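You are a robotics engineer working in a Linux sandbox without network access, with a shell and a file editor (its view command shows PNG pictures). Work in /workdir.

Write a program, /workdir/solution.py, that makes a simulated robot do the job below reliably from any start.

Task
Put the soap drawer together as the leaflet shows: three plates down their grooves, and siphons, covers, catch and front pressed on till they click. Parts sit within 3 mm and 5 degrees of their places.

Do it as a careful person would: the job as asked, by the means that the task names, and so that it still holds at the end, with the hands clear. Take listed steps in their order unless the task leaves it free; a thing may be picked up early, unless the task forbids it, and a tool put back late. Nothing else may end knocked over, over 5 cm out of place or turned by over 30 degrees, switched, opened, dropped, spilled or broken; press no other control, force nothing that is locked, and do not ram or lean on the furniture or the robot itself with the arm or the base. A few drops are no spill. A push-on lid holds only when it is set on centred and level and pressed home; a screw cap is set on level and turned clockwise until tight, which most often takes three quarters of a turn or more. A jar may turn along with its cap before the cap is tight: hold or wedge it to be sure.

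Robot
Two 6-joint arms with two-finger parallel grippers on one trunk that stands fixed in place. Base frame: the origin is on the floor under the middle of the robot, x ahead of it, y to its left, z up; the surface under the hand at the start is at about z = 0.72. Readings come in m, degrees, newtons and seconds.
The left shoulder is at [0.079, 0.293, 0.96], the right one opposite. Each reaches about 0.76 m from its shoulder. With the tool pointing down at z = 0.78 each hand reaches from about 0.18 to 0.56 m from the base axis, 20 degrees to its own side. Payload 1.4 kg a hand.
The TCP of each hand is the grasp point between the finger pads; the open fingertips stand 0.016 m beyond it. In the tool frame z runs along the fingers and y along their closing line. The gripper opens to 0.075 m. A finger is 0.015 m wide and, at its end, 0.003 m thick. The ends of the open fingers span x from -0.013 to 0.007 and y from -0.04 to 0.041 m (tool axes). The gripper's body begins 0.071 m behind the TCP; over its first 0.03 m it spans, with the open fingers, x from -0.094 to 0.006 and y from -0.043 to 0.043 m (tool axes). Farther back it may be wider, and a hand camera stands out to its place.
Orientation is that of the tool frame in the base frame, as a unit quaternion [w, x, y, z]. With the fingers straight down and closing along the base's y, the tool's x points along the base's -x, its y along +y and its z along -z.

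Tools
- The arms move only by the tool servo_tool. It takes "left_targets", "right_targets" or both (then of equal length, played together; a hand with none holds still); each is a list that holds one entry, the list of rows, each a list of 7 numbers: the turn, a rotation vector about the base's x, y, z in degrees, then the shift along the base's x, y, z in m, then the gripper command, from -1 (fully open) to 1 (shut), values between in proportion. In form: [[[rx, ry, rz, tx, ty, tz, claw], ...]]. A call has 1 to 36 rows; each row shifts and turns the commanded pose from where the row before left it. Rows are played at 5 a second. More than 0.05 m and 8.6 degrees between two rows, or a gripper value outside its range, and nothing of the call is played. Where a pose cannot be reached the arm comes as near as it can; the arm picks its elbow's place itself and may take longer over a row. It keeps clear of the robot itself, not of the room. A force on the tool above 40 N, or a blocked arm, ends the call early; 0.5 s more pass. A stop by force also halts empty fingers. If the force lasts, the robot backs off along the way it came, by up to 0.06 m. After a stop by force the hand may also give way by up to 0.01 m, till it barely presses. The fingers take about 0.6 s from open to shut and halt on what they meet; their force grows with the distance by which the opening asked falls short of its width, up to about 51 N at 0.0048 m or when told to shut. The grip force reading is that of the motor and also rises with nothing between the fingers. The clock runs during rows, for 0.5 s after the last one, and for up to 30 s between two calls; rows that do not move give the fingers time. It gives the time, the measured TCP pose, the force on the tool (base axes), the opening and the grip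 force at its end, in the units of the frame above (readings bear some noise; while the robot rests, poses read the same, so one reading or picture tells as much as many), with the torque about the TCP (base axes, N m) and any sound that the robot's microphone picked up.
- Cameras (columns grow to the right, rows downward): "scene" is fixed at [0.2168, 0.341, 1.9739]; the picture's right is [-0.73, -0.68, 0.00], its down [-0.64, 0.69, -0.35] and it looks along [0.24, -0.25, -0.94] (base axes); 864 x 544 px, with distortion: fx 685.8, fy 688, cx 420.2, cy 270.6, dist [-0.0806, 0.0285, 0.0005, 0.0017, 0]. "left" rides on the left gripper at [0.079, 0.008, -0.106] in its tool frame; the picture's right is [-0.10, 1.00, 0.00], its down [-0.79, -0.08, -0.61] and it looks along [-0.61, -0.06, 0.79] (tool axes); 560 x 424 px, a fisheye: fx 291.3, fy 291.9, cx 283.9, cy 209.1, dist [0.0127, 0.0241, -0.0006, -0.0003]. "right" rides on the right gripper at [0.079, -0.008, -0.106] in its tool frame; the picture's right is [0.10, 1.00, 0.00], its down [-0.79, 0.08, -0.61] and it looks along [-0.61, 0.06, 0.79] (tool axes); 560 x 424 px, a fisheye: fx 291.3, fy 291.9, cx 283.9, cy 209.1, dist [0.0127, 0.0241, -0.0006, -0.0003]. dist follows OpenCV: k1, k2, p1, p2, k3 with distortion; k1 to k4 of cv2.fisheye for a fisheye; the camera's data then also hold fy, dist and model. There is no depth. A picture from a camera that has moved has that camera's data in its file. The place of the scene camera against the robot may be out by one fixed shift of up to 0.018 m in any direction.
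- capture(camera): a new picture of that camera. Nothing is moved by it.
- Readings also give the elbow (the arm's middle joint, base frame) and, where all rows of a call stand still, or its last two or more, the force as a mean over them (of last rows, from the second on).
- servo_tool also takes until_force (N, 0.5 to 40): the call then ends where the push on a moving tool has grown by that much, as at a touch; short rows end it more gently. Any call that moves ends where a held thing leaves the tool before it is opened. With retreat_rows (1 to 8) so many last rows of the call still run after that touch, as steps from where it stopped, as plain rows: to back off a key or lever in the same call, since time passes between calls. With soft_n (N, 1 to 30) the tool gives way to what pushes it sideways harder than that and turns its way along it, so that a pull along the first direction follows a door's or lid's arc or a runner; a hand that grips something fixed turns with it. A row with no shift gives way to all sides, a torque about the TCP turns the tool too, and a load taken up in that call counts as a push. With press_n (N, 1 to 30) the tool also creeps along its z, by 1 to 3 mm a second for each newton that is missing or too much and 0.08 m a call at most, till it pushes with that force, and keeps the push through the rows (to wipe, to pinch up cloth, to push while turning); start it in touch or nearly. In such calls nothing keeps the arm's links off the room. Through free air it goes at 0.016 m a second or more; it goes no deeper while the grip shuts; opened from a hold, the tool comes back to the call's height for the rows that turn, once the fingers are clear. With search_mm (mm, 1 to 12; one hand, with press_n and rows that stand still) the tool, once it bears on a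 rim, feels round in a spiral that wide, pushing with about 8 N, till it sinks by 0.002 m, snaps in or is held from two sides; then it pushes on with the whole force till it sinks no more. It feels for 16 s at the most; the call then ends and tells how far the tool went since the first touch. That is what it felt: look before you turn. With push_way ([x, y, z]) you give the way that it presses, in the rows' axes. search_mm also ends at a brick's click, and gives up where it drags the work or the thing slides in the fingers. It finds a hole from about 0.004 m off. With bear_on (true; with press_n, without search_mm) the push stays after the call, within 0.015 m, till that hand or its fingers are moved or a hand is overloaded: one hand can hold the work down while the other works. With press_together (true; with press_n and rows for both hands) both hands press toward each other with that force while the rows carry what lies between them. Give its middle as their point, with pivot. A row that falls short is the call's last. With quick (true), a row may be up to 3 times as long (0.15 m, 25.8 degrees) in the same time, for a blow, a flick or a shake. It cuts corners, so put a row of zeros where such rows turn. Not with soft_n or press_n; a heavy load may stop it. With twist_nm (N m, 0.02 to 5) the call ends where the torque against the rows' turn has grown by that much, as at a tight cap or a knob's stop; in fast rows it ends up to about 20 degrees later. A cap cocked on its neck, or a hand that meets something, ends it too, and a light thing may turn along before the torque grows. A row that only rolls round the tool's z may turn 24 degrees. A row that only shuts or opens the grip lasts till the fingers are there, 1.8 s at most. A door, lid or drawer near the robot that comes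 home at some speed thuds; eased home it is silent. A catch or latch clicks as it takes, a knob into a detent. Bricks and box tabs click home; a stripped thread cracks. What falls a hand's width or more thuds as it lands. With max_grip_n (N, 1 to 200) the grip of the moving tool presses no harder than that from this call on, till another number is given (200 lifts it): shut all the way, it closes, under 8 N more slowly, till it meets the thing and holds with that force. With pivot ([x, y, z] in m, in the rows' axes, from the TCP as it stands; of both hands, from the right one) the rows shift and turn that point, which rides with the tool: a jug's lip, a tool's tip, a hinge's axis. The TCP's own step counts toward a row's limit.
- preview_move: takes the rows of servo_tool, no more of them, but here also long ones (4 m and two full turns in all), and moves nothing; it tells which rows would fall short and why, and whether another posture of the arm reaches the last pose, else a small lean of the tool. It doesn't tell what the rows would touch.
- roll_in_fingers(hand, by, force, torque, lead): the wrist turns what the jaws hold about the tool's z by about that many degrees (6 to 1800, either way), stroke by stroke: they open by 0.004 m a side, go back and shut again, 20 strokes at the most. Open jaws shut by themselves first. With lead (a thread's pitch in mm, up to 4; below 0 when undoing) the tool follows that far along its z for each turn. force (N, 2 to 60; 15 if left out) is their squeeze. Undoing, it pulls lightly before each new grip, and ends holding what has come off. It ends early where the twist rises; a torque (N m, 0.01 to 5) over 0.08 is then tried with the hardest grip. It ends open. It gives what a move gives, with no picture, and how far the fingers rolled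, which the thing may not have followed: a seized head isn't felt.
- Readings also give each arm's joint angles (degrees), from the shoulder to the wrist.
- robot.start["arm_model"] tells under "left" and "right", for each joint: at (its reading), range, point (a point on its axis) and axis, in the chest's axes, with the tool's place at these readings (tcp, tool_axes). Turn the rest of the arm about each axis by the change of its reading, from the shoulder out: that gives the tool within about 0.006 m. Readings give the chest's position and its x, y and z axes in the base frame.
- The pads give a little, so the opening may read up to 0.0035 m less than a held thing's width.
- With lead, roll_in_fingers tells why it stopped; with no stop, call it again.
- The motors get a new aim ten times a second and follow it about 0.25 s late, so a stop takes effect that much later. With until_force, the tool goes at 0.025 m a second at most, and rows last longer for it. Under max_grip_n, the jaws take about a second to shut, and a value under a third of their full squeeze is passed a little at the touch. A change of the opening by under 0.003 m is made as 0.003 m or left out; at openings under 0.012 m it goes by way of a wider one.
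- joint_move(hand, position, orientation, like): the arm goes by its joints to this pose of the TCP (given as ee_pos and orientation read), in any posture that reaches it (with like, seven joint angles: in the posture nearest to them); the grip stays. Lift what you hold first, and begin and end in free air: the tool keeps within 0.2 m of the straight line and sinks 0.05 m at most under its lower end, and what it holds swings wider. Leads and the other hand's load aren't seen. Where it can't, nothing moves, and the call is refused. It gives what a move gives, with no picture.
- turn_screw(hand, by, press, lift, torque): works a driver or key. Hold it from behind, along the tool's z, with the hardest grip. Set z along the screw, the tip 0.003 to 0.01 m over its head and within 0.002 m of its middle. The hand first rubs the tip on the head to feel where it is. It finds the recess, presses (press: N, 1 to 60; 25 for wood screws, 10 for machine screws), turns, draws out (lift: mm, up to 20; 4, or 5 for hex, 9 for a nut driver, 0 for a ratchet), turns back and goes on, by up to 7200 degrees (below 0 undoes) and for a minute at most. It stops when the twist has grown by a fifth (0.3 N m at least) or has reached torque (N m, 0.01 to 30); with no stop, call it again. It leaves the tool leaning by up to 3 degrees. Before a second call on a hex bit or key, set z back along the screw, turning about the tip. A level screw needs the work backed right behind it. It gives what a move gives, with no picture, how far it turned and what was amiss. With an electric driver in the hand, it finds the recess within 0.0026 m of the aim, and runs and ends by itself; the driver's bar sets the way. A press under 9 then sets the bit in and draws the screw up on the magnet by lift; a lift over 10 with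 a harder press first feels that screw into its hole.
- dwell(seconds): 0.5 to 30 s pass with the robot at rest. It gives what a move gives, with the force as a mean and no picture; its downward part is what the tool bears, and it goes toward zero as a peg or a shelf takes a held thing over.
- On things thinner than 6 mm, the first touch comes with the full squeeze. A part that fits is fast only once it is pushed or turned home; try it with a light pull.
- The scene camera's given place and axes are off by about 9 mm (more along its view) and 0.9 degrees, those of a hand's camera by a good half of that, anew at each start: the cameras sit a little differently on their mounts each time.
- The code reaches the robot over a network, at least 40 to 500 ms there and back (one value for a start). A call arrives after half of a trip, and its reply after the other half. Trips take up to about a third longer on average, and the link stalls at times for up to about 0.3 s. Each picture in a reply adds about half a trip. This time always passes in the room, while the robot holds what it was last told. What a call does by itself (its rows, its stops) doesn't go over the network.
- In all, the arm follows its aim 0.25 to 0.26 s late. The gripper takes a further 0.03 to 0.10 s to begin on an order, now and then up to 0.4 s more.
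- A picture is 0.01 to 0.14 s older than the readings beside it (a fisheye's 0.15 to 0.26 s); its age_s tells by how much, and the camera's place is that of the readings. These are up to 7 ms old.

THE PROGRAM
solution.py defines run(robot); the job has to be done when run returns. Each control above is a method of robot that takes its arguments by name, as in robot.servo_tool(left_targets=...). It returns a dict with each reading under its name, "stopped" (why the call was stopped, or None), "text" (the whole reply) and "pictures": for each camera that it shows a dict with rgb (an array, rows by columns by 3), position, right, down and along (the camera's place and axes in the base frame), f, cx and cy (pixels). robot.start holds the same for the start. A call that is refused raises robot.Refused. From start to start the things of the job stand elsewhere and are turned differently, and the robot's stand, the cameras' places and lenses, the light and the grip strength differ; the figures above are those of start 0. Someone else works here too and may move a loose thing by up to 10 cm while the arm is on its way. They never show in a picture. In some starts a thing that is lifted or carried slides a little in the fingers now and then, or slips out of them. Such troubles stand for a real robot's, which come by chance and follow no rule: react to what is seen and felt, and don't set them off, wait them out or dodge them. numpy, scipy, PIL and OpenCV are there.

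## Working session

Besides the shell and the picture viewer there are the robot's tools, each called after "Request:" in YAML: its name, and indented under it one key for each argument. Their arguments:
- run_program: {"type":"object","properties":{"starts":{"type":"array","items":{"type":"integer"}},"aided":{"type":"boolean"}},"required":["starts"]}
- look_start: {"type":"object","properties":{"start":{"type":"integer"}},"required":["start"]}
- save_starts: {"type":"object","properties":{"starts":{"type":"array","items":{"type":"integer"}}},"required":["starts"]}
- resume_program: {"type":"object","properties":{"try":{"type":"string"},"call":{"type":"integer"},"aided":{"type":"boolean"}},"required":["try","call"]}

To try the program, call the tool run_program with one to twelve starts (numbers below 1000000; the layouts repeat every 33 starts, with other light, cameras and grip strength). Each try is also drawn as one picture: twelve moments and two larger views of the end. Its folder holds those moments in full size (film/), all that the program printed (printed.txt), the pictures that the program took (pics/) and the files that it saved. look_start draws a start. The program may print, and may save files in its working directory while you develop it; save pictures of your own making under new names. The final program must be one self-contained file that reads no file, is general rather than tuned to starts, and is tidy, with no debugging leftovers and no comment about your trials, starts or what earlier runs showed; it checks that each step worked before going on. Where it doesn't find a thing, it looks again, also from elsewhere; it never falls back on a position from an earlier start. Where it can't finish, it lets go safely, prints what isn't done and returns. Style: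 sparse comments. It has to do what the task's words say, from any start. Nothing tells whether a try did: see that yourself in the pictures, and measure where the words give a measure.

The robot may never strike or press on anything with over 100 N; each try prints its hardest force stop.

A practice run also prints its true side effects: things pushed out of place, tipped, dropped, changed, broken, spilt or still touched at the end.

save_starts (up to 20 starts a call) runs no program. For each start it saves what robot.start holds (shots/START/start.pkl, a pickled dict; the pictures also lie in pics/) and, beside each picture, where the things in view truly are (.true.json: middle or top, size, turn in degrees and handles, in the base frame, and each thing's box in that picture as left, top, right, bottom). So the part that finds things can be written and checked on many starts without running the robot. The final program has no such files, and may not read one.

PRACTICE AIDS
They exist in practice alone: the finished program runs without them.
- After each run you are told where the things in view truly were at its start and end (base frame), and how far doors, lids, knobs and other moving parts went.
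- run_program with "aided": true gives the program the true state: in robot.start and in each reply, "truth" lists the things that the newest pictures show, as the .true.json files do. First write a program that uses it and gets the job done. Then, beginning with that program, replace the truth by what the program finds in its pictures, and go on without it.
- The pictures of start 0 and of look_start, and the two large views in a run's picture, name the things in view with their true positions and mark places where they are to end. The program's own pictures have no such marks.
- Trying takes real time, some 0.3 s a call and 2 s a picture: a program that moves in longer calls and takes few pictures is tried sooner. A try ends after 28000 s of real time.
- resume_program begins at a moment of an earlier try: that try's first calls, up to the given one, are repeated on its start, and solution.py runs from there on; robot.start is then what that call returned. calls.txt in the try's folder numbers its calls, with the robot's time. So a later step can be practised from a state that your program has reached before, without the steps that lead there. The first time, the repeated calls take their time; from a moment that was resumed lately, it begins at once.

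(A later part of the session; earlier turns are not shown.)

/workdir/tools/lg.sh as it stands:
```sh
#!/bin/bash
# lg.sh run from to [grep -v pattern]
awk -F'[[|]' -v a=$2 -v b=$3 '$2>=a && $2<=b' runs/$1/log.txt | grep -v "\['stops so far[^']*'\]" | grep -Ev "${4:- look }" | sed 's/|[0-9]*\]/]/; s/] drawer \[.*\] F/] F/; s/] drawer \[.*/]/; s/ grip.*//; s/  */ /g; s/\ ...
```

```bash
cd /workdir && cat src/f_fit.py src/e_view.py; cat exp/dbg.py; cat tools/insp.py tools/smoke.py
```

```text
# Hue, its half range, lowest and highest saturation, lowest and highest brightness.
COLOURS = {
    'red': (1, 11, 0.5, 2, 20, 999), 'orange': (22, 9, 0.64, 2, 20, 999), 'yellow': (55, 17, 0.42, 2, 30, 999),
    'teal': (168, 15, 0.33, 2, 15, 999), 'blue': (218, 16, 0.4, 2, 15, 999), 'pink': (316, 44, 0.09, 0.6, 45, 999),
    'green': (133, 22, 0.16, 0.6, 12, 190), 'white': (0, 200, -1, 0.17, 55, 999), 'grey': (0, 200, -1, 0.2, 15, 145),
    'wood': (34, 16, 0.22, 0.8, 20, 999)}


def likeness(rgb, colour, glare=1):
    """How well colours (0 to 255) match a named one, from 0 to 1. With glare, paler and brighter ones pass too."""
    hue, spread, s0, s1, v0, v1 = COLOURS[colour]
    s0, v1 = s0 / glare, v1 * glare ** 0.6
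    hsv = cv2.cvtColor(np.ascontiguousarray(rgb, np.float32).reshape(-1, 1, 3), cv2.COLOR_RGB2HSV).reshape(rgb.shape)
    h, s, v = np.moveaxis(hsv, -1, 0)
    margins = (spread - np.abs(wrap(h - hue))) / 8, (s - s0) / 0.12, (s1 - s) / 0.12, (v - v0) / 16, (v1 - v) / 30
    return np.clip(np.min(margins, axis=0) + 0.5, 0, 1)


class Body(Frame):
    def __init__(self, name, shape, colour, local=None, parent=None):
        super().__init__(local, parent)
        self.name, self.shape, self.colour = name, shape, colour
        self.astray = False

    def frozen(self):
        return Body(self.name, self.shape, self.colour, self.T)

    def hit(self, origin, rays):
        T = self.T
        return self.shape.hit((origin - T[:3, 3]) @ T[:3, :3], rays @ T[:3, :3])

    def distance(self, points):
        """Distance of points from the body; from afar, that from its bounding box."""
        local = apply(inv(self.T), points)
        d = np.linalg.norm(np.maximum(np.maximum(self.shape.low - local, local - self.shape.high), 0), axis=1)
        near = d < 0.02
        if near.any():
            exact = self.shape.distance(local[near])
            d[near] = np.where(d[near] > 0, np.maximum(d[near], exact), exact)
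        return d

    @property
    def middle(self):
        return apply(self.T, self.shape.middle)


class Edges:
    """The edge points of a body that a view should show, and where the picture has them."""

    def __init__(self, view, body, others=(), most=600):
        self.view, self.body = view, body
        shape, R, eye = body.shape, body.T[:3, :3], view.T[:3, 3]
        points = apply(body.T, shape.points)
        facing = np.einsum('nkj,nj->nk', shape.faces @ R.T, unit(eye - points))
        contour = facing.prod(1) < 0
        sharp = (shape.faces[:, 0] * shape.faces[:, 1]).sum(1) < 0.8
        index = np.flatnonzero((contour | (sharp & (facing.min(1) > 0.15))) & view.inside(view.project(points)))
        stride = len(index) // (2 * most) + 1
        index = index[::stride]
        rays = points[index] + 2e-4 * shape.faces[index].sum(1) @ R.T - eye
        for other in [body] + [o for o in others if o is not body]:
            clear = other.hit(eye, rays) > 1 - (0 if other is body else 0.002 / np.linalg.norm(rays, axis=1))
            index, rays = index[clear], rays[clear]
        self.index, points = index, points[index]
        self.weight = np.zeros(len(index))
        if not len(index):
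            return
        self.found = pixels = view.project(points)
        tangent = (view.project(points + 1e-4 * shape.along[index] @ R.T) - pixels) * shape.step / 1e-4
        self.length = np.linalg.norm(tangent, axis=1) * stride
        self.normal = unit(tangent)[:, ::-1] * [-1, 1] * np.where(facing[index, :1] > facing[index, 1:], 1, -1)
        beyond = np.isinf(body.hit(eye, view.rays(pixels + 1.5 * self.normal)))
        self.outline = contour[index] & (beyond | (index >= shape.solid))
        height = np.where(facing[index] > 0, shape.faces[index] @ R[2], 0)
        upper = (height[:, 0] - height[:, 1]) * np.sign(facing[index, 0] - facing[index, 1])
        self.lit = np.where(np.abs(upper) > 0.7, np.sign(upper), 0) * (shape is not BOARD)
        # White shows against a pale table by its bright top faces, any other colour by its outline.
        self.plain = self.lit != 0 if body.colour == 'white' else self.outline

    def search(self, reach):
        """Looks along each normal, which points away from the face seen best, for the likeliest edge."""
        if not len(self.index):
            return self
        pixels = self.view.project(apply(self.body.T, self.body.shape.points[self.index]))
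        offsets = np.arange(-reach - 2, reach + 2.1, 0.5)
        grid = pixels[:, None] + offsets[:, None] * self.normal[:, None]
        side = (self.normal[:, ::-1] * [-1, 1])[:, None]
        rgb = sum(sample(self.view.rgb, grid + s * side) for s in (-1, 0, 1)) / 3
        like = likeness(rgb, self.body.colour)
        loose = np.maximum(like, 0.6 * likeness(rgb, self.body.colour, glare=2))
        inner, outer = np.maximum(loose[:, :-8], loose[:, 2:-6]), like[:, 8:]
        if self.body.colour == 'grey':
            blue = rgb[..., 2] / (rgb[..., 1] + 5)
            outer = outer * np.clip(1 - (blue[:, :-8] - blue[:, 8:]) / 0.1, 0, 1)
        step = rgb[:, 2:-4] - rgb[:, 4:-2]
        size = np.linalg.norm(step, axis=2)
        before, here, after = size[:, :-2], size[:, 1:-1], size[:, 2:]
        strength = here ** 2 / (here ** 2 + (6 + 0.12 * rgb[:, 4:-4].max(2)) ** 2)
        shading = np.where(step[:, 1:-1].sum(2) * self.lit[:, None] < 0, 0.1, np.where(self.lit, 0.8, 0.4)[:, None])
        merit = strength * np.where(self.outline[:, None], inner * (1 - 0.8 * outer), shading * np.minimum(inner, outer))
        if self.body.colour == 'white':
            merit[self.plain] = (strength * shading * np.where(self.lit[:, None] > 0, inner, outer))[self.plain]
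        merit *= (here >= before) & (here > after)
        best = np.arange(len(pixels)), (merit * np.exp(-0.7 * (offsets[4:-4] / reach) ** 2)).argmax(1)
        fraction = (after[best] - before[best]) / np.maximum(2 * (2 * here[best] - before[best] - after[best]), 1e-6)
        self.found = pixels + self.normal * (offsets[4:-4][best[1]] + 0.5 * np.clip(fraction, -1, 1))[:, None]
        self.weight, self.reach = merit[best], reach
        return self

    def residuals(self, frees=()):
        """Misses in pixels, and how they change with the twist of each free frame."""
        points = apply(self.body.T, self.body.shape.points[self.index])
        miss = ((self.view.project(points + 1e-5 * np.eye(4, 3)[:, None]) - self.found) * self.normal).sum(-1)
        slope, J = (miss[:3] - miss[3]).T / 1e-5, np.zeros((len(points), 6 * len(frees)))
        for k, frame in enumerate(frees):
            sign = (frame in self.body.chain()) - (frame in self.view.chain())
            if sign:
                axes = sign * (frame.parent.T[:3, :3] if frame.parent else np.eye(3))
                J[:, 6 * k:6 * k + 6] = np.c_[np.cross(points - frame.T[:3, 3], slope) @ axes, slope @ axes]
        return miss[3], J


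Match = namedtuple('Match', 'share due')


def fit(frees, views, bodies, reaches, others=(), guesses=None):
    """Moves the free frames, each within its covariance, till the bodies' edges lie on those in the pictures."""
    starts = [f.local for f in frees]
    for frame, local in (guesses or {}).items():
        frame.local = local
    prior = block_diag(*[f.cov for f in frees])
    stiffness = np.linalg.inv(prior)
    for reach in reaches:
        groups = [Edges(v, b, [*bodies, *others, *v.robot]) for v in views for b in bodies]
        groups = [e for e in groups if len(e.index)]
        for e in groups:
            J = e.residuals(frees)[1]
            e.search(min(reach, 3 + int(3 * np.sqrt((J @ prior * J).sum(1).max()))))
        for _ in range(3):
            H, g = stiffness.copy(), stiffness @ np.concatenate([twist_between(s, f.local) for s, f in zip(starts, frees)])
            for e in groups:
                miss, J = e.residuals(frees)
                w = e.weight * np.where(e.plain | (e.reach < 6), 1, 0.1) / (1 + (2 * miss / e.reach) ** 2) ** 2
                w *= np.minimum(e.length / 8, 1) / (0.3 + 0.08 * reach) ** 2
                H += J.T @ (J * w[:, None])
                g += J.T @ (w * miss)
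            for f, step in zip(frees, np.linalg.solve(H, -g).reshape(-1, 6)):
                f.local = nudged(f.local, step)
    cov = np.linalg.inv(H)
    for k, f in enumerate(frees):
        f.cov = cov[6 * k:6 * k + 6, 6 * k:6 * k + 6]
    return groups


def match(groups, bodies=None):
    """How many edge points should show plainly, and the share of them that do."""
    groups = [e for e in groups if bodies is None or e.body in bodies]
    met = [((np.abs(e.residuals()[0]) < 1.2) & (e.weight > 0.1))[e.outline | (e.lit != 0)] for e in groups]
    met = np.concatenate(met + [[False]])
    return Match(met.mean(), len(met))


def best_turn(view, bodies):
    """The pose of a view, turned by up to some degrees, in which the bodies' outlines best enclose their colours."""
    grid = itertools.product(np.arange(-11, 11.1), np.arange(-11, 11.1), np.arange(-8, 8.1, 2))
    turns = exp_rot(np.radians(list(grid)))
    score = -1e-3 * np.linalg.norm(turns - np.eye(3), axis=(1, 2))
    for body in bodies:
        e = Edges(view, body, bodies + view.robot, 150)
        if len(e.index) and e.outline.any():
            pixels, normal = view.project(apply(body.T, body.shape.points[e.index[e.outline]])), e.normal[e.outline]
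            like = cv2.GaussianBlur(likeness(view.rgb, body.colour), (0, 0), 2)
            for side in (-1, 1):
                rays = view.rays(pixels + 3 * side * normal) @ view.T[:3, :3]
                score -= side * sample(like, view.lens(rays @ turns)).sum(1)
    return view.T @ pose(turns[score.argmax()])
def white_balance(picture):
    """Gains that take out a camera's colour cast, judged by the green of the board."""
    small = cv2.resize(np.asarray(picture['rgb'], np.float32), None, fx=0.25, fy=0.25, interpolation=cv2.INTER_AREA)
    h, s, v = np.moveaxis(cv2.cvtColor(small, cv2.COLOR_RGB2HSV), -1, 0)
    green = small[(h > 75) & (h < 150) & (s > 0.2) & (s < 0.5) & (v > 20) & (v < 140)]
    if len(green) < 150:
        return np.ones(3)
    return np.clip(np.array([0.7, 1, 0.765]) / np.median(green / green[:, 1:2], axis=0), 0.75, 1.35)


class View(Frame):
    """One picture of a hand's camera, with its fisheye lens and its pose."""

    def __init__(self, picture, gain=1):
        self.rgb = np.float32(gain) * np.asarray(picture['rgb'], np.float32)
        self.size = np.array(self.rgb.shape[1::-1])
        self.focal = np.array([picture['f'], picture['fy']])
        self.centre = np.array([picture['cx'], picture['cy']])
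        self.dist = np.array(picture['dist'], float)
        axes = np.stack([picture['right'], picture['down'], picture['along']], 1)
        super().__init__(pose(Rotation.from_matrix(axes).as_matrix(), picture['position']))
        self.robot = []

    def lens(self, p):
        k = self.dist
        r = np.maximum(np.hypot(p[..., 0], p[..., 1]), 1e-9)
        t = np.minimum(np.arctan2(r, p[..., 2]), 1.7)
        s = t * t
        xy = p[..., :2] * (t * (1 + s * (k[0] + s * (k[1] + s * (k[2] + s * k[3])))) / r)[..., None]
        return xy * self.focal + self.centre

    def project(self, points):
        T = self.T
        return self.lens((points - T[:3, 3]) @ T[:3, :3])

    def rays(self, pixels):
        xy = ((np.asarray(pixels, float) - self.centre) / self.focal).reshape(-1, 1, 2)
        xy = cv2.fisheye.undistortPoints(xy, np.eye(3), self.dist).reshape(-1, 2)
        return unit(np.c_[xy, np.ones(len(xy))]) @ self.T[:3, :3].T

    def on_level(self, pixels, z):
        rays = self.rays(pixels)
        return self.T[:3, 3] + rays * ((z - self.T[2, 3]) / np.minimum(rays[:, 2:], -1e-3))

    def inside(self, pixels, border=3):
        return ((pixels >= border) & (pixels <= self.size - 1 - border)).all(-1)


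def sample(image, pixels):
    grid = pixels.reshape(len(pixels), -1, 2).astype(np.float32)
    values = cv2.remap(image, grid, None, cv2.INTER_LINEAR, borderMode=cv2.BORDER_REPLICATE)
    return values.reshape(pixels.shape[:-1] + image.shape[2:])
import pickle,os,time,sys
np.set_printoptions(precision=1,suppress=True,linewidth=200)
def overlay(view,bodies,scale=2,hands=False):
    im=cv2.resize((255*np.clip(view.rgb[...,::-1]/255,0,1)**.7).astype(np.uint8),None,fx=scale,fy=scale,interpolation=cv2.INTER_CUBIC)
    for b in list(bodies)+(view.robot if hands else []):
        e=Edges(view,b,list(bodies)+view.robot,most=3000)
        if not len(e.index): continue
        if b.colour: e.search(2);r=e.residuals()[0];p=apply(b.T,b.shape.points[e.index]);W=e.weight
        else: p=apply(b.T,b.shape.points[e.index]);r=W=np.zeros(len(p))
        for uv,w,m in zip(view.project(p),W,r):
            cv2.circle(im,tuple(((uv+.5)*scale*16-8).astype(int)),8,(0,255,255) if not b.colour else (0,255,0) if w>.12 and abs(m)<1.2 else (255,0,255),-1,cv2.LINE_AA,4)
    return im
N=[0];PICS={};T0=time.time()
def fmt(T): return f'{T[:3,3]*1e3} {np.degrees(log_rot(T[:3,:3]))}'
def say(*a): print(f'[{N[0]}|{time.time()-T0:.0f}]',*a)
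_call=Link.call
def call(self,tool,**k):
    N[0]+=1
    r=_call(self,tool,**k)
    if tool=='capture': PICS.update(r['pictures'])
    extra=[l for l in r['text'].split('\n') if not l.startswith(('stops so far','clock','left_','right_','chest','left joints','right joints'))] if tool!='capture' else []
    if extra: say(tool,extra)
    return r
Link.call=call
_look=Bench.look
def look(self,*arms,**k):
    os.makedirs('ov',exist_ok=True)
    before=[a.T for a in arms];t=time.process_time()
    _settle=self.settle
    def settle(arms,views,at=None):
        robot,self.link.robot=self.link.robot,None;del self.settle
        state=self.link.state;self.link.state={k:v for k,v in state.items() if k!='pictures'}
        try:
            D=dict(n=N[0],at=at and at.name,board=self.board.local,arms={a.name:dict(local=a.local,cov=a.cov,camera=a.camera,gain=a.gain,error=a.error,error_cov=a.error_cov,seen_at=a.seen_at,order=a.order,opening=a.opening) for a in self.arms},state=self.link.state,
              things={b.name:(b.local,b.cov,b.parent and b.parent.name) for b in self.things()},looking=[a.name for a in arms],pics={a.name:dict(PICS[a.name],rgb=cv2.imencode('.png',np.asarray(PICS[a.name]['rgb']))[1]) for a in arms},clicked={p.name:p.clicked for p in self.parts})
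            pickle.dump(D,open(f'ov/{N[0]:04d}.pkl','wb'))
        finally: self.link.robot=robot;self.link.state=state
        try: return _settle(arms,views,at)
        finally:
            for a,v in zip(arms,views): cv2.imwrite(f'ov/{N[0]:04d}_{a.name}.jpg',overlay(v,[self.board]+self.things()))
    self.settle=settle
    views,groups=_look(self,*arms,**k)
    for a,v,b in zip(arms,views,before):
        d=twist_between(b,a.T)
        say('look',a.name,'moved',d[3:]*1e3,np.degrees(d[:3]),' '.join(f'{e.body.name.split()[-1][:4]}:{m.share:.2f}/{m.due}' for e in groups if e.view is v for m in [match([e])] if m.due>15 and e.body.colour!='wood'),[p.name for p in self.parts if p.astray] or '',f'{time.process_time()-t:.1f}s')
    return views,groups
Bench.look=look
LOG=open('log.txt','w')
def say(*a): print(f'[{N[0]}|{time.time()-T0:.0f}]',*a,file=LOG,flush=True)
def traced(cls,name,show=None):
    f=getattr(cls,name)
    def g(self,*a,**k):
        if not show: say('>',name,*[x.name for x in a if hasattr(x,'name')])
        r=f(self,*a,**k)
        if show: say(name,show(self,r,*a,**k))
        return r
    setattr(cls,name,g)
for n in ('find','inspect','pick','hand_over','insert','press','rest','press_anew','move_drawer','put_down','recover'): traced(Job,n)
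def gtxt(s): 
    T=s.place@s.grasp.pose
    return f"{s.arm.name} w{s.grasp.width*1e3:.0f} at{s.grasp.pose[:3,3]*1e3} z{(T[:3,2]).round(2).tolist()} xz{T[2,0]:.2f} room{s.arm.solve(T)[1]:.0f}"
traced(Planner,'plan',lambda s,r,*a: r and ' | '.join(gtxt(x) for x in r))
traced(Planner,'removal',lambda s,r,*a: ' | '.join(gtxt(x) for x in r)+fmt(r[1].place))
traced(Job,'offset',lambda s,r,p,*a: fmt(inv(s.seat(p))@p.T)+' drawer '+fmt(s.drawer.T)+(f' F{p.parent.force} grip {fmt(p.local)}' if p.parent in s.arms else ''))
traced(Job,'sink',lambda s,r,*a: r)
traced(Bench,'contest',lambda s,r,t,*a: f'{t.name} {r[0]:.2f} '+(str(twist_between(t.local,r[1])*[57,57,57,1e3,1e3,1e3]) if t.local is not None else ''))
traced(Bench,'locate',lambda s,r,t,v: f'{t.name} {r and fmt(t.T)}')
traced(Job,'assemble',lambda s,r,p: 'DONE '+p.name+f' clicked {p.clicked} t={s.link.state["clock"]:.0f}')
def _init(self,*a): Exception.__init__(self,*a);say('TROUBLE',*a)
Trouble.__init__=_init
traced(Bench,'find_board',lambda s,r: fmt(s.board.T)+str([a.gain*100 for a in s.arms]))
traced(Arm,'calibrate',lambda s,r: f'{s.name} {r}')
traced(Arm,'push',lambda s,r,read,f: f'{f} F{s.force} ')
traced(Arm,'set_opening',lambda s,r,o: f'{s.name} {o*1e3:.1f} -> {s.width*1e3:.1f}')
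"""insp.py run:call1,call2:partword ... re-run the search of an inspection, print candidates"""
from dev import *
import inspect as I
def views_of(r,calls):
    VV=[]
    for n in calls:
        job,arms,V=from_look(f'/workdir/runs/{r}/ov/{n:04d}.pkl');job.bench.settle(arms,V)
        for v in V: v.attach(None);v.robot=[b.frozen() for b in v.robot]
        VV+=V
    return job,VV
if __name__=='__main__':
  ims=[]
  for a in sys.argv[1:]:
    r,calls,w=a.split(':');job,V=views_of(r,list(map(int,calls.split(','))));B=job.bench
    p=[t for t in B.things() if w in t.name][0];G=search_globals=Bench.search.__globals__;_m=G['match']
    def m(groups):
        r=_m(groups);f=sys._getframe(1).f_locals
        if 'trial' in f:
            t=f['trial'];sc=np.sum([q.score(t.T) for q in f['patches']],0)
            print(f['k'],(t.middle*1e3).round(1),t.T[:3,2].round(2),t.T[:3,0].round(2),f'share {r.share:.2f}/{r.due}',sc.round(),'sunk %.1f'%(-1e3*B.slab.distance(apply(t.T,t.shape.corners)).min()))
        return r
    G['match']=m
    guesses=[T for T in (p.T,job.seat(p),*B.rack_places(p)) if gap(T,p.T)[0]<.02]
    f=B.search(p,p.kind.rests,p.middle,V,guesses);G['match']=_m
    print(a,f and (round(f[0]),fmt(f[1])))
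    if f: p.local=f[1]
    ims+=[overlay(v,[B.board]+B.things()) for v in V]
  small(ims,2,None)
"""runs orient and find of the built solution.py on recorded pictures"""
from dry import *
import importlib.util
sp=importlib.util.spec_from_file_location('sol','/workdir/solution.py');os.chdir('/workdir/tmp');sol=importlib.util.module_from_spec(sp);sp.loader.exec_module(sol)
r,n='025_start222',222
class Replay(Dry):
    P={c:sorted(glob.glob(f'/workdir/runs/{r}/pics/*_{c}.png'))[1:] for c in ('left','right')}
    def capture(s,camera): s.calls+=1;P=s.P[camera];return dict(pictures={camera:picture(P.pop(0) if len(P)>1 else P[0])},text='',stopped=None)
rb=Replay(pickle.load(open(f'/workdir/shots/{n}/start.pkl','rb')));job=sol.Job(rb)
ov=job.overlook
def overlook(arms):
    ov(arms);print([round(a.solve(a.T)[1]) for a in arms],end=' ')
    for a in arms: a.steer(pose(rot(EZ,-5*a.side)@rot(EY,-13)@DOWN,(0.36,0.22*a.side,1.025)))
job.overlook=overlook
job.orient();job.find([job.drawer,*job.parts])
print(rb.calls,[(p.name[:6],p.local is not None and (p.middle*1e3).round().astype(int).tolist()) for p in [job.drawer]+job.parts])
job.find=lambda t:None;job.bench.look=lambda *arms:([a.view() for a in arms],[]);job.survey();print('survey ok',rb.calls)
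```

```bash
cd /workdir && cp -r src src_026 && W=200 tools/lg.sh 026_start10267 575 700 'set_opening|contest' | cut -c1-230 | head -90; ls runs/026_start10267 runs/026_start10267/ov | head -20
```

```text
[576] look left moved [-1.4 -1.3 0.] [0. -0. -0.2] boar:0.75/106 draw:0.86/264 comb:0.80/286 divi:0.82/93 gate:0.84/87 siph:0.76/33 siph:0.69/29 cove:0.76/264 cove:0.92/283 fron:0.64/218 0.7s
[576] look right moved [-0.2 -0.1 -0.] [-0. -0. 0.] boar:0.37/65 draw:0.87/243 comb:0.58/110 divi:0.66/89 gate:0.93/113 cove:0.73/188 fron:0.86/209 0.7s
[576] offset [-1.6 0.4 8.7] [-0. 0.2 -0.1] F[0.5 0.5 0.8]
[580] look left moved [0. -0.4 0.4] [-0.1 -0. -0.] boar:0.80/118 draw:0.86/237 comb:0.81/294 divi:0.85/93 gate:0.85/94 siph:0.75/32 siph:0.80/30 cove:0.67/264 cove:0.89/264 fron:0.66/218 0.7s
[580] look right moved [0.2 -0.1 -0.1] [0. 0. 0.] boar:0.52/63 draw:0.89/258 comb:0.52/84 divi:0.67/89 gate:0.92/118 cove:0.68/179 fron:0.83/209 0.7s
[580] offset [-0.2 0.2 1.8] [0.5 -0.2 0.] F[1.8 -3.2 5.]
[584] look left moved [0.4 0.3 0.5] [-0.2 0.1 -0.] boar:0.71/118 draw:0.87/234 comb:0.84/293 divi:0.82/93 gate:0.83/94 siph:0.72/32 siph:0.77/30 cove:0.70/264 cove:0.88/265 fron:0.66/218 0.8s
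[584] look right moved [-0.1 0.2 0.1] [-0. 0. -0.1] boar:0.59/63 draw:0.90/260 comb:0.51/85 divi:0.74/89 gate:0.91/118 cove:0.71/179 fron:0.82/209 0.8s
[584] offset [-0.2 0.1 1.9] [0.5 -0.5 0.1] F[2.8 -2.7 8.]
[584] sink True
[584] > press left pink cover
[585] push [-0. -0. -5.] F[2.7 -3.2 12.2] 
[586] push [-0. -0. -10.] F[2.5 -0.9 18.4] 
[587] servo_tool ['heard: snap']
[587] push [-0. -0. -15.] F[-0.6 -0.3 23.1] 
[593] look left moved [0.9 1.3 -1.5] [0.2 0.1 0.3] boar:0.65/127 draw:0.82/277 comb:0.80/284 divi:0.82/93 gate:0.86/77 siph:0.79/33 siph:0.91/23 cove:0.68/295 cove:0.85/247 fron:0.74/227 0.7s
[593] look right moved [0.2 -0.1 -0.2] [0. 0. 0.] boar:0.45/74 draw:0.88/278 comb:0.66/157 divi:0.67/89 gate:0.91/118 siph:0.40/25 cove:0.16/50 cove:0.67/220 fron:0.84/209 0.7s
[593] assemble DONE pink cover clicked True t=1036
[593] > find
[593] > inspect red catch
[593] > rest right
[598] look left moved [0.2 -3.9 0.3] [-0.1 0.1 0.1] boar:0.70/88 catc:0.91/147 0.2s
[601] look left moved [0. -1.7 0.7] [0.1 -0.3 0.1] boar:0.75/194 draw:0.88/182 siph:0.88/33 siph:0.59/29 cove:0.44/153 cove:0.48/148 catc:0.88/147 fron:0.51/236 0.3s
[601] offset [192.8 -180.7 -19.9] [-84.6 -57.4 -86.7]
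[601] plan left w19 at[12.1 0. 27.] z[0.56, -0.22, -0.8] xz-0.60 room39 | left w19 at[12.1 0. 27.] z[-0.01, -0.79, -0.61] xz0.79 room15
[601] > pick red catch
[605] look left moved [1.1 -0.9 -0.7] [-0.2 -0.1 0.1] boar:0.70/168 draw:0.65/81 cove:0.20/66 cove:0.00/17 catc:0.97/119 fron:0.74/207 ['yellow cover'] 0.3s
[608] look left moved [-0.1 0.5 0.4] [0.1 0. 0.3] boar:0.71/170 draw:0.62/48 catc:0.97/119 fron:0.69/188 ['yellow cover'] 0.2s
[611] look left moved [-0.2 -0.6 0.3] [-0. 0. -0.1] boar:0.72/169 draw:0.57/49 catc:0.96/119 fron:0.88/187 ['yellow cover'] 0.3s
[615] look left moved [-0.6 0.9 0.2] [-0. -0.1 0.4] boar:0.73/201 draw:0.69/61 cove:0.18/28 catc:0.96/67 fron:0.56/229 ['yellow cover'] 1.7s
[615] plan left w18 at[12.6 -0.1 27.3] z[-0.02, -0.8, -0.6] xz0.80 room16
[615] > insert red catch
[616] servo_tool ['stopped in row 19 (left hand): the held thing left the tool; the commanded pose is now the measured one']
[616] TROUBLE the left arm was stopped on its way
[616] > recover
[617] > find
[623] look left moved [0.5 -0.7 1.4] [0.1 0. 0.1] boar:0.84/202 draw:0.77/293 comb:0.80/336 divi:0.76/122 gate:0.93/127 siph:0.95/22 siph:0.79/28 cove:0.67/275 cove:0.45/254 fron:0.90/231 ['red catch'
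[623] look right moved [0.9 -0. 0.3] [0.3 0.1 -0.2] boar:0.82/233 draw:0.73/415 comb:0.79/321 divi:0.89/119 gate:0.94/96 siph:0.91/34 siph:0.88/24 cove:0.50/228 cove:0.57/280 fron:0.99/242 ['red catch
[623] locate red catch [358.8 98.1 724.8] [-74.1 -68.6 -71.7]
[623] > rest left
[624] > rest right
[625] > inspect red catch
[625] > rest right
[628] look left moved [0.8 0.5 0.5] [0.4 -0.2 0.3] boar:0.80/122 draw:0.83/215 comb:0.46/112 divi:0.78/104 gate:0.66/85 siph:0.85/33 siph:0.85/33 cove:0.71/218 cove:0.42/139 catc:0.62/147 fron:0.70/70
[631] look left moved [0.1 -0.9 0.4] [-0.1 -0.2 0.1] boar:0.82/91 draw:0.80/267 comb:0.62/80 divi:0.66/93 gate:0.56/27 siph:0.88/33 cove:0.72/210 cove:0.82/159 catc:0.41/147 fron:0.71/121 0.3s
[631] offset [-7.2 -74.5 -27.4] [124.3 -8.8 121.]
[631] plan left w19 at[13. 0. 25.8] z[-0.07, -0.52, -0.85] xz0.52 room24 | left w19 at[13. 0. 25.8] z[-0.0, -0.87, -0.5] xz-0.87 room19
[631] > pick red catch
[636] look left moved [-0.2 0.4 -0.] [-0. 0.4 -0.2] boar:0.74/38 draw:0.74/344 comb:0.62/157 siph:0.94/18 cove:0.57/134 catc:0.88/125 0.3s
[639] look left moved [0.8 1.3 -0.3] [-0. 0.1 0.2] boar:0.88/25 draw:0.74/306 comb:0.62/106 siph:0.88/17 cove:0.69/130 catc:0.84/113 0.3s
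[642] look left moved [-0.4 0. -0.] [0. 0.1 0.] boar:0.83/24 draw:0.68/303 comb:0.66/115 siph:0.94/16 cove:0.70/130 catc:0.84/113 1.6s
[646] look left moved [0.1 -0.7 0.1] [-0.1 -0. -0.1] boar:0.63/67 draw:0.76/335 comb:0.66/146 divi:0.67/86 cove:0.79/187 cove:0.25/24 catc:0.88/73 0.3s
[646] plan left w18 at[11.6 -0.2 25.7] z[-0.0, -0.88, -0.48] xz-0.88 room18
[646] > insert red catch
[652] look left moved [0.4 1.3 0.4] [0.1 -0.5 0.6] boar:0.75/63 draw:0.78/373 comb:0.79/67 divi:0.36/33 gate:0.36/25 siph:0.91/33 siph:0.28/18 cove:0.53/133 cove:0.70/74 catc:0.64/100 fron:0.46/95 1.1
[652] look right moved [1.5 -0.8 -1.8] [0.1 -0.1 0.1] boar:0.91/68 draw:0.72/258 comb:0.09/97 divi:0.86/91 gate:0.89/38 siph:0.90/21 cove:0.63/279 cove:0.91/154 catc:0.37/115 1.1s
[652] offset [-0.9 -0.6 34.1] [-0.8 0.9 1.1] F[0.4 0.7 1.3]
[656] look left moved [-0.7 -0.8 -0.4] [-0.1 -0.1 -0.3] boar:0.79/56 draw:0.89/300 comb:0.81/16 divi:0.61/28 gate:0.53/19 siph:0.91/33 siph:0.53/17 cove:0.49/116 cove:0.68/60 catc:0.74/100 fron:0.53/8
[656] look right moved [0.1 0.1 -0.] [-0. 0. -0.] boar:0.93/68 draw:0.71/255 comb:0.10/97 divi:0.80/91 gate:0.92/38 siph:0.90/21 cove:0.65/279 cove:0.91/154 catc:0.30/119 ['orange lint comb'] 2.4s
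[656] offset [0.1 0. 18.2] [-0.1 0.1 0.1] F[-0.4 -0.2 1.3]
[660] look left moved [0.9 0.8 -0.] [-0. -0.2 0.2] boar:0.86/50 draw:0.90/313 divi:0.52/29 gate:0.47/19 siph:0.50/32 siph:0.88/16 cove:0.48/115 cove:0.68/85 catc:0.78/100 fron:0.73/49 ['orange lint co
[660] look right moved [-0.2 0.1 0.] [-0. -0. 0.] boar:0.93/68 draw:0.72/258 comb:0.21/96 divi:0.74/90 gate:0.85/33 siph:0.95/21 cove:0.65/278 cove:0.91/146 catc:0.33/119 ['orange lint comb'] 0.7s
[660] offset [-0.7 -0.9 9.7] [-0.4 0.7 0.4] F[-1. 1.2 4.5]
[664] look left moved [0.3 0.1 1.1] [-0.4 -0. -0.2] boar:0.91/47 draw:0.92/204 siph:0.71/31 cove:0.24/92 cove:0.35/63 catc:0.78/101 fron:0.84/55 ['orange lint comb'] 2.3s
[664] look right moved [-0. 0.3 -0.1] [-0. 0. -0.] boar:0.91/68 draw:0.70/247 comb:0.09/96 divi:0.85/87 gate:0.85/33 siph:0.90/20 cove:0.71/250 cove:0.88/136 catc:0.34/119 ['orange lint comb'] 2.3s
[664] offset [0.2 -1.5 8.7] [-0.6 3.1 -0.7] F[0.3 3.2 10.5]
[664] sink False
[668] look left moved [-1.2 -0.2 -1.1] [0.3 0. -0.1] boar:0.81/58 draw:0.89/295 comb:0.57/30 divi:0.63/30 gate:0.50/26 siph:0.91/33 siph:0.56/16 cove:0.46/119 cove:0.69/61 catc:0.75/101 fron:0.60/85 [
[668] look right moved [0.1 -0.3 0.1] [0. -0. -0.] boar:0.90/68 draw:0.70/254 comb:0.12/96 divi:0.85/87 gate:0.79/33 siph:0.95/20 cove:0.72/250 cove:0.91/136 catc:0.33/119 ['orange lint comb'] 2.3s
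[668] offset [7.6 1.3 21.3] [0.3 -0.1 0.7] F[0.6 -0.3 -1.7]
[672] look left moved [0.8 0.8 0.3] [0.1 0. 0.2] boar:0.78/58 draw:0.90/298 comb:0.41/37 divi:0.31/39 gate:0.58/26 siph:0.79/33 siph:0.44/16 cove:0.40/118 cove:0.69/61 catc:0.77/101 fron:0.57/84 ['ora
[672] look right moved [0.1 -0.2 0.] [-0. -0. 0.] boar:0.93/68 draw:0.69/253 comb:0.12/96 divi:0.82/87 gate:0.85/33 siph:0.95/20 cove:0.74/250 cove:0.88/136 catc:0.34/119 ['orange lint comb'] 2.4s
[672] offset [4.4 0.6 21.5] [-0.2 -0. 1.] F[0.6 0.7 0.3]
[676] look left moved [-0. -0. 0.] [-0.1 -0.1 0.1] boar:0.80/56 draw:0.88/292 comb:0.75/16 divi:0.51/39 gate:0.45/29 siph:0.84/32 siph:0.38/16 cove:0.53/119 cove:0.68/60 catc:0.75/101 fron:0.60/81 ['o
[676] look right moved [-0.1 -0. 0.] [-0. -0. -0.] boar:0.93/68 draw:0.69/252 comb:0.08/96 divi:0.87/87 gate:0.88/33 siph:0.90/20 cove:0.71/250 cove:0.90/136 catc:0.35/119 ['orange lint comb'] 2.3s
[676] offset [2.8 0.1 18.2] [-0.1 -0.1 0.7] F[-1.2 0.5 1.6]
[680] look left moved [-0. -0.3 -0.3] [-0. -0.1 0.] boar:0.76/54 draw:0.90/288 comb:0.80/20 divi:0.38/42 gate:0.29/31 siph:0.88/32 siph:0.44/16 cove:0.52/119 cove:0.68/60 catc:0.76/101 fron:0.63/82 ['
[680] look right moved [0.1 -0.1 -0.] [0. 0. 0.] boar:0.88/68 draw:0.68/250 comb:0.11/96 divi:0.85/87 gate:0.91/33 siph:0.90/20 cove:0.70/250 cove:0.88/136 catc:0.33/119 ['orange lint comb'] 2.3s
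[680] offset [0.6 0.3 18.6] [-0. 0. 0.4] F[-0.2 -0.4 -0.6]
[684] look left moved [0.4 0.2 0.3] [-0. -0.1 0.] boar:0.84/49 draw:0.89/291 divi:0.55/33 gate:0.21/29 siph:0.56/32 cove:0.61/122 cove:0.63/83 catc:0.77/101 fron:0.81/62 ['orange lint comb'] 2.3s
[684] look right moved [-0.1 0.2 0.] [-0. 0. -0.] boar:0.88/68 draw:0.65/241 comb:0.12/96 divi:0.72/83 gate:0.95/41 siph:0.95/19 cove:0.72/250 cove:0.86/129 catc:0.36/119 ['orange lint comb'] 2.3s
[684] offset [-0.1 -1.7 9.] [-0.3 0.5 -0.2] F[-1.7 1.8 3.4]
[688] look left moved [0.4 0.3 0.8] [-0.3 -0.1 0.] boar:0.87/45 draw:0.95/204 siph:0.65/31 cove:0.29/94 cove:0.85/62 catc:0.78/101 fron:0.93/67 ['orange lint comb'] 2.3s
[688] look right moved [-0.1 0.2 0.] [-0. -0. -0.] boar:0.93/68 draw:0.63/230 comb:0.18/96 divi:0.59/54 gate:0.80/30 siph:0.94/18 cove:0.73/249 cove:0.90/115 catc:0.39/121 ['orange lint comb'] 2.3s
[688] offset [0.7 -2.2 8.2] [-0.8 2.8 -1.] F[0.1 2.7 9.2]
[688] sink False
[692] look left moved [-1. -0.2 -0.9] [0.2 0.1 -0.1] boar:0.75/56 draw:0.88/297 comb:0.41/46 divi:0.30/44 gate:0.26/38 siph:0.67/33 siph:0.50/16 cove:0.38/122 cove:0.61/64 catc:0.54/100 fron:0.74/85 2
[692] look right moved [0.1 -0.2 0.] [0.1 0. -0.2] boar:0.88/68 draw:0.65/235 comb:0.22/96 divi:0.67/54 gate:0.77/30 siph:0.94/18 cove:0.73/249 cove:0.90/115 catc:0.33/120 2.7s
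[692] offset [8.5 2.3 22.2] [0.5 0. -0.1] F[-0.4 -0.5 -1.6]
[696] look left moved [1. 0.5 0.3] [0. -0.1 0.1] boar:0.75/57 draw:0.89/290 comb:0.78/23 divi:0.52/42 gate:0.43/35 siph:0.88/32 cove:0.36/129 cove:0.69/68 catc:0.76/100 fron:0.73/84 2.3s
runs/026_start10267:
calls.txt
film.png
log.txt
ov
printed.txt
solution.py

runs/026_start10267/ov:
0026.pkl
0026_left.jpg
0026_right.jpg
0031.pkl
0031_left.jpg
0034.pkl
0034_left.jpg
0037.pkl
0037_left.jpg
0041.pkl
0041_right.jpg
```

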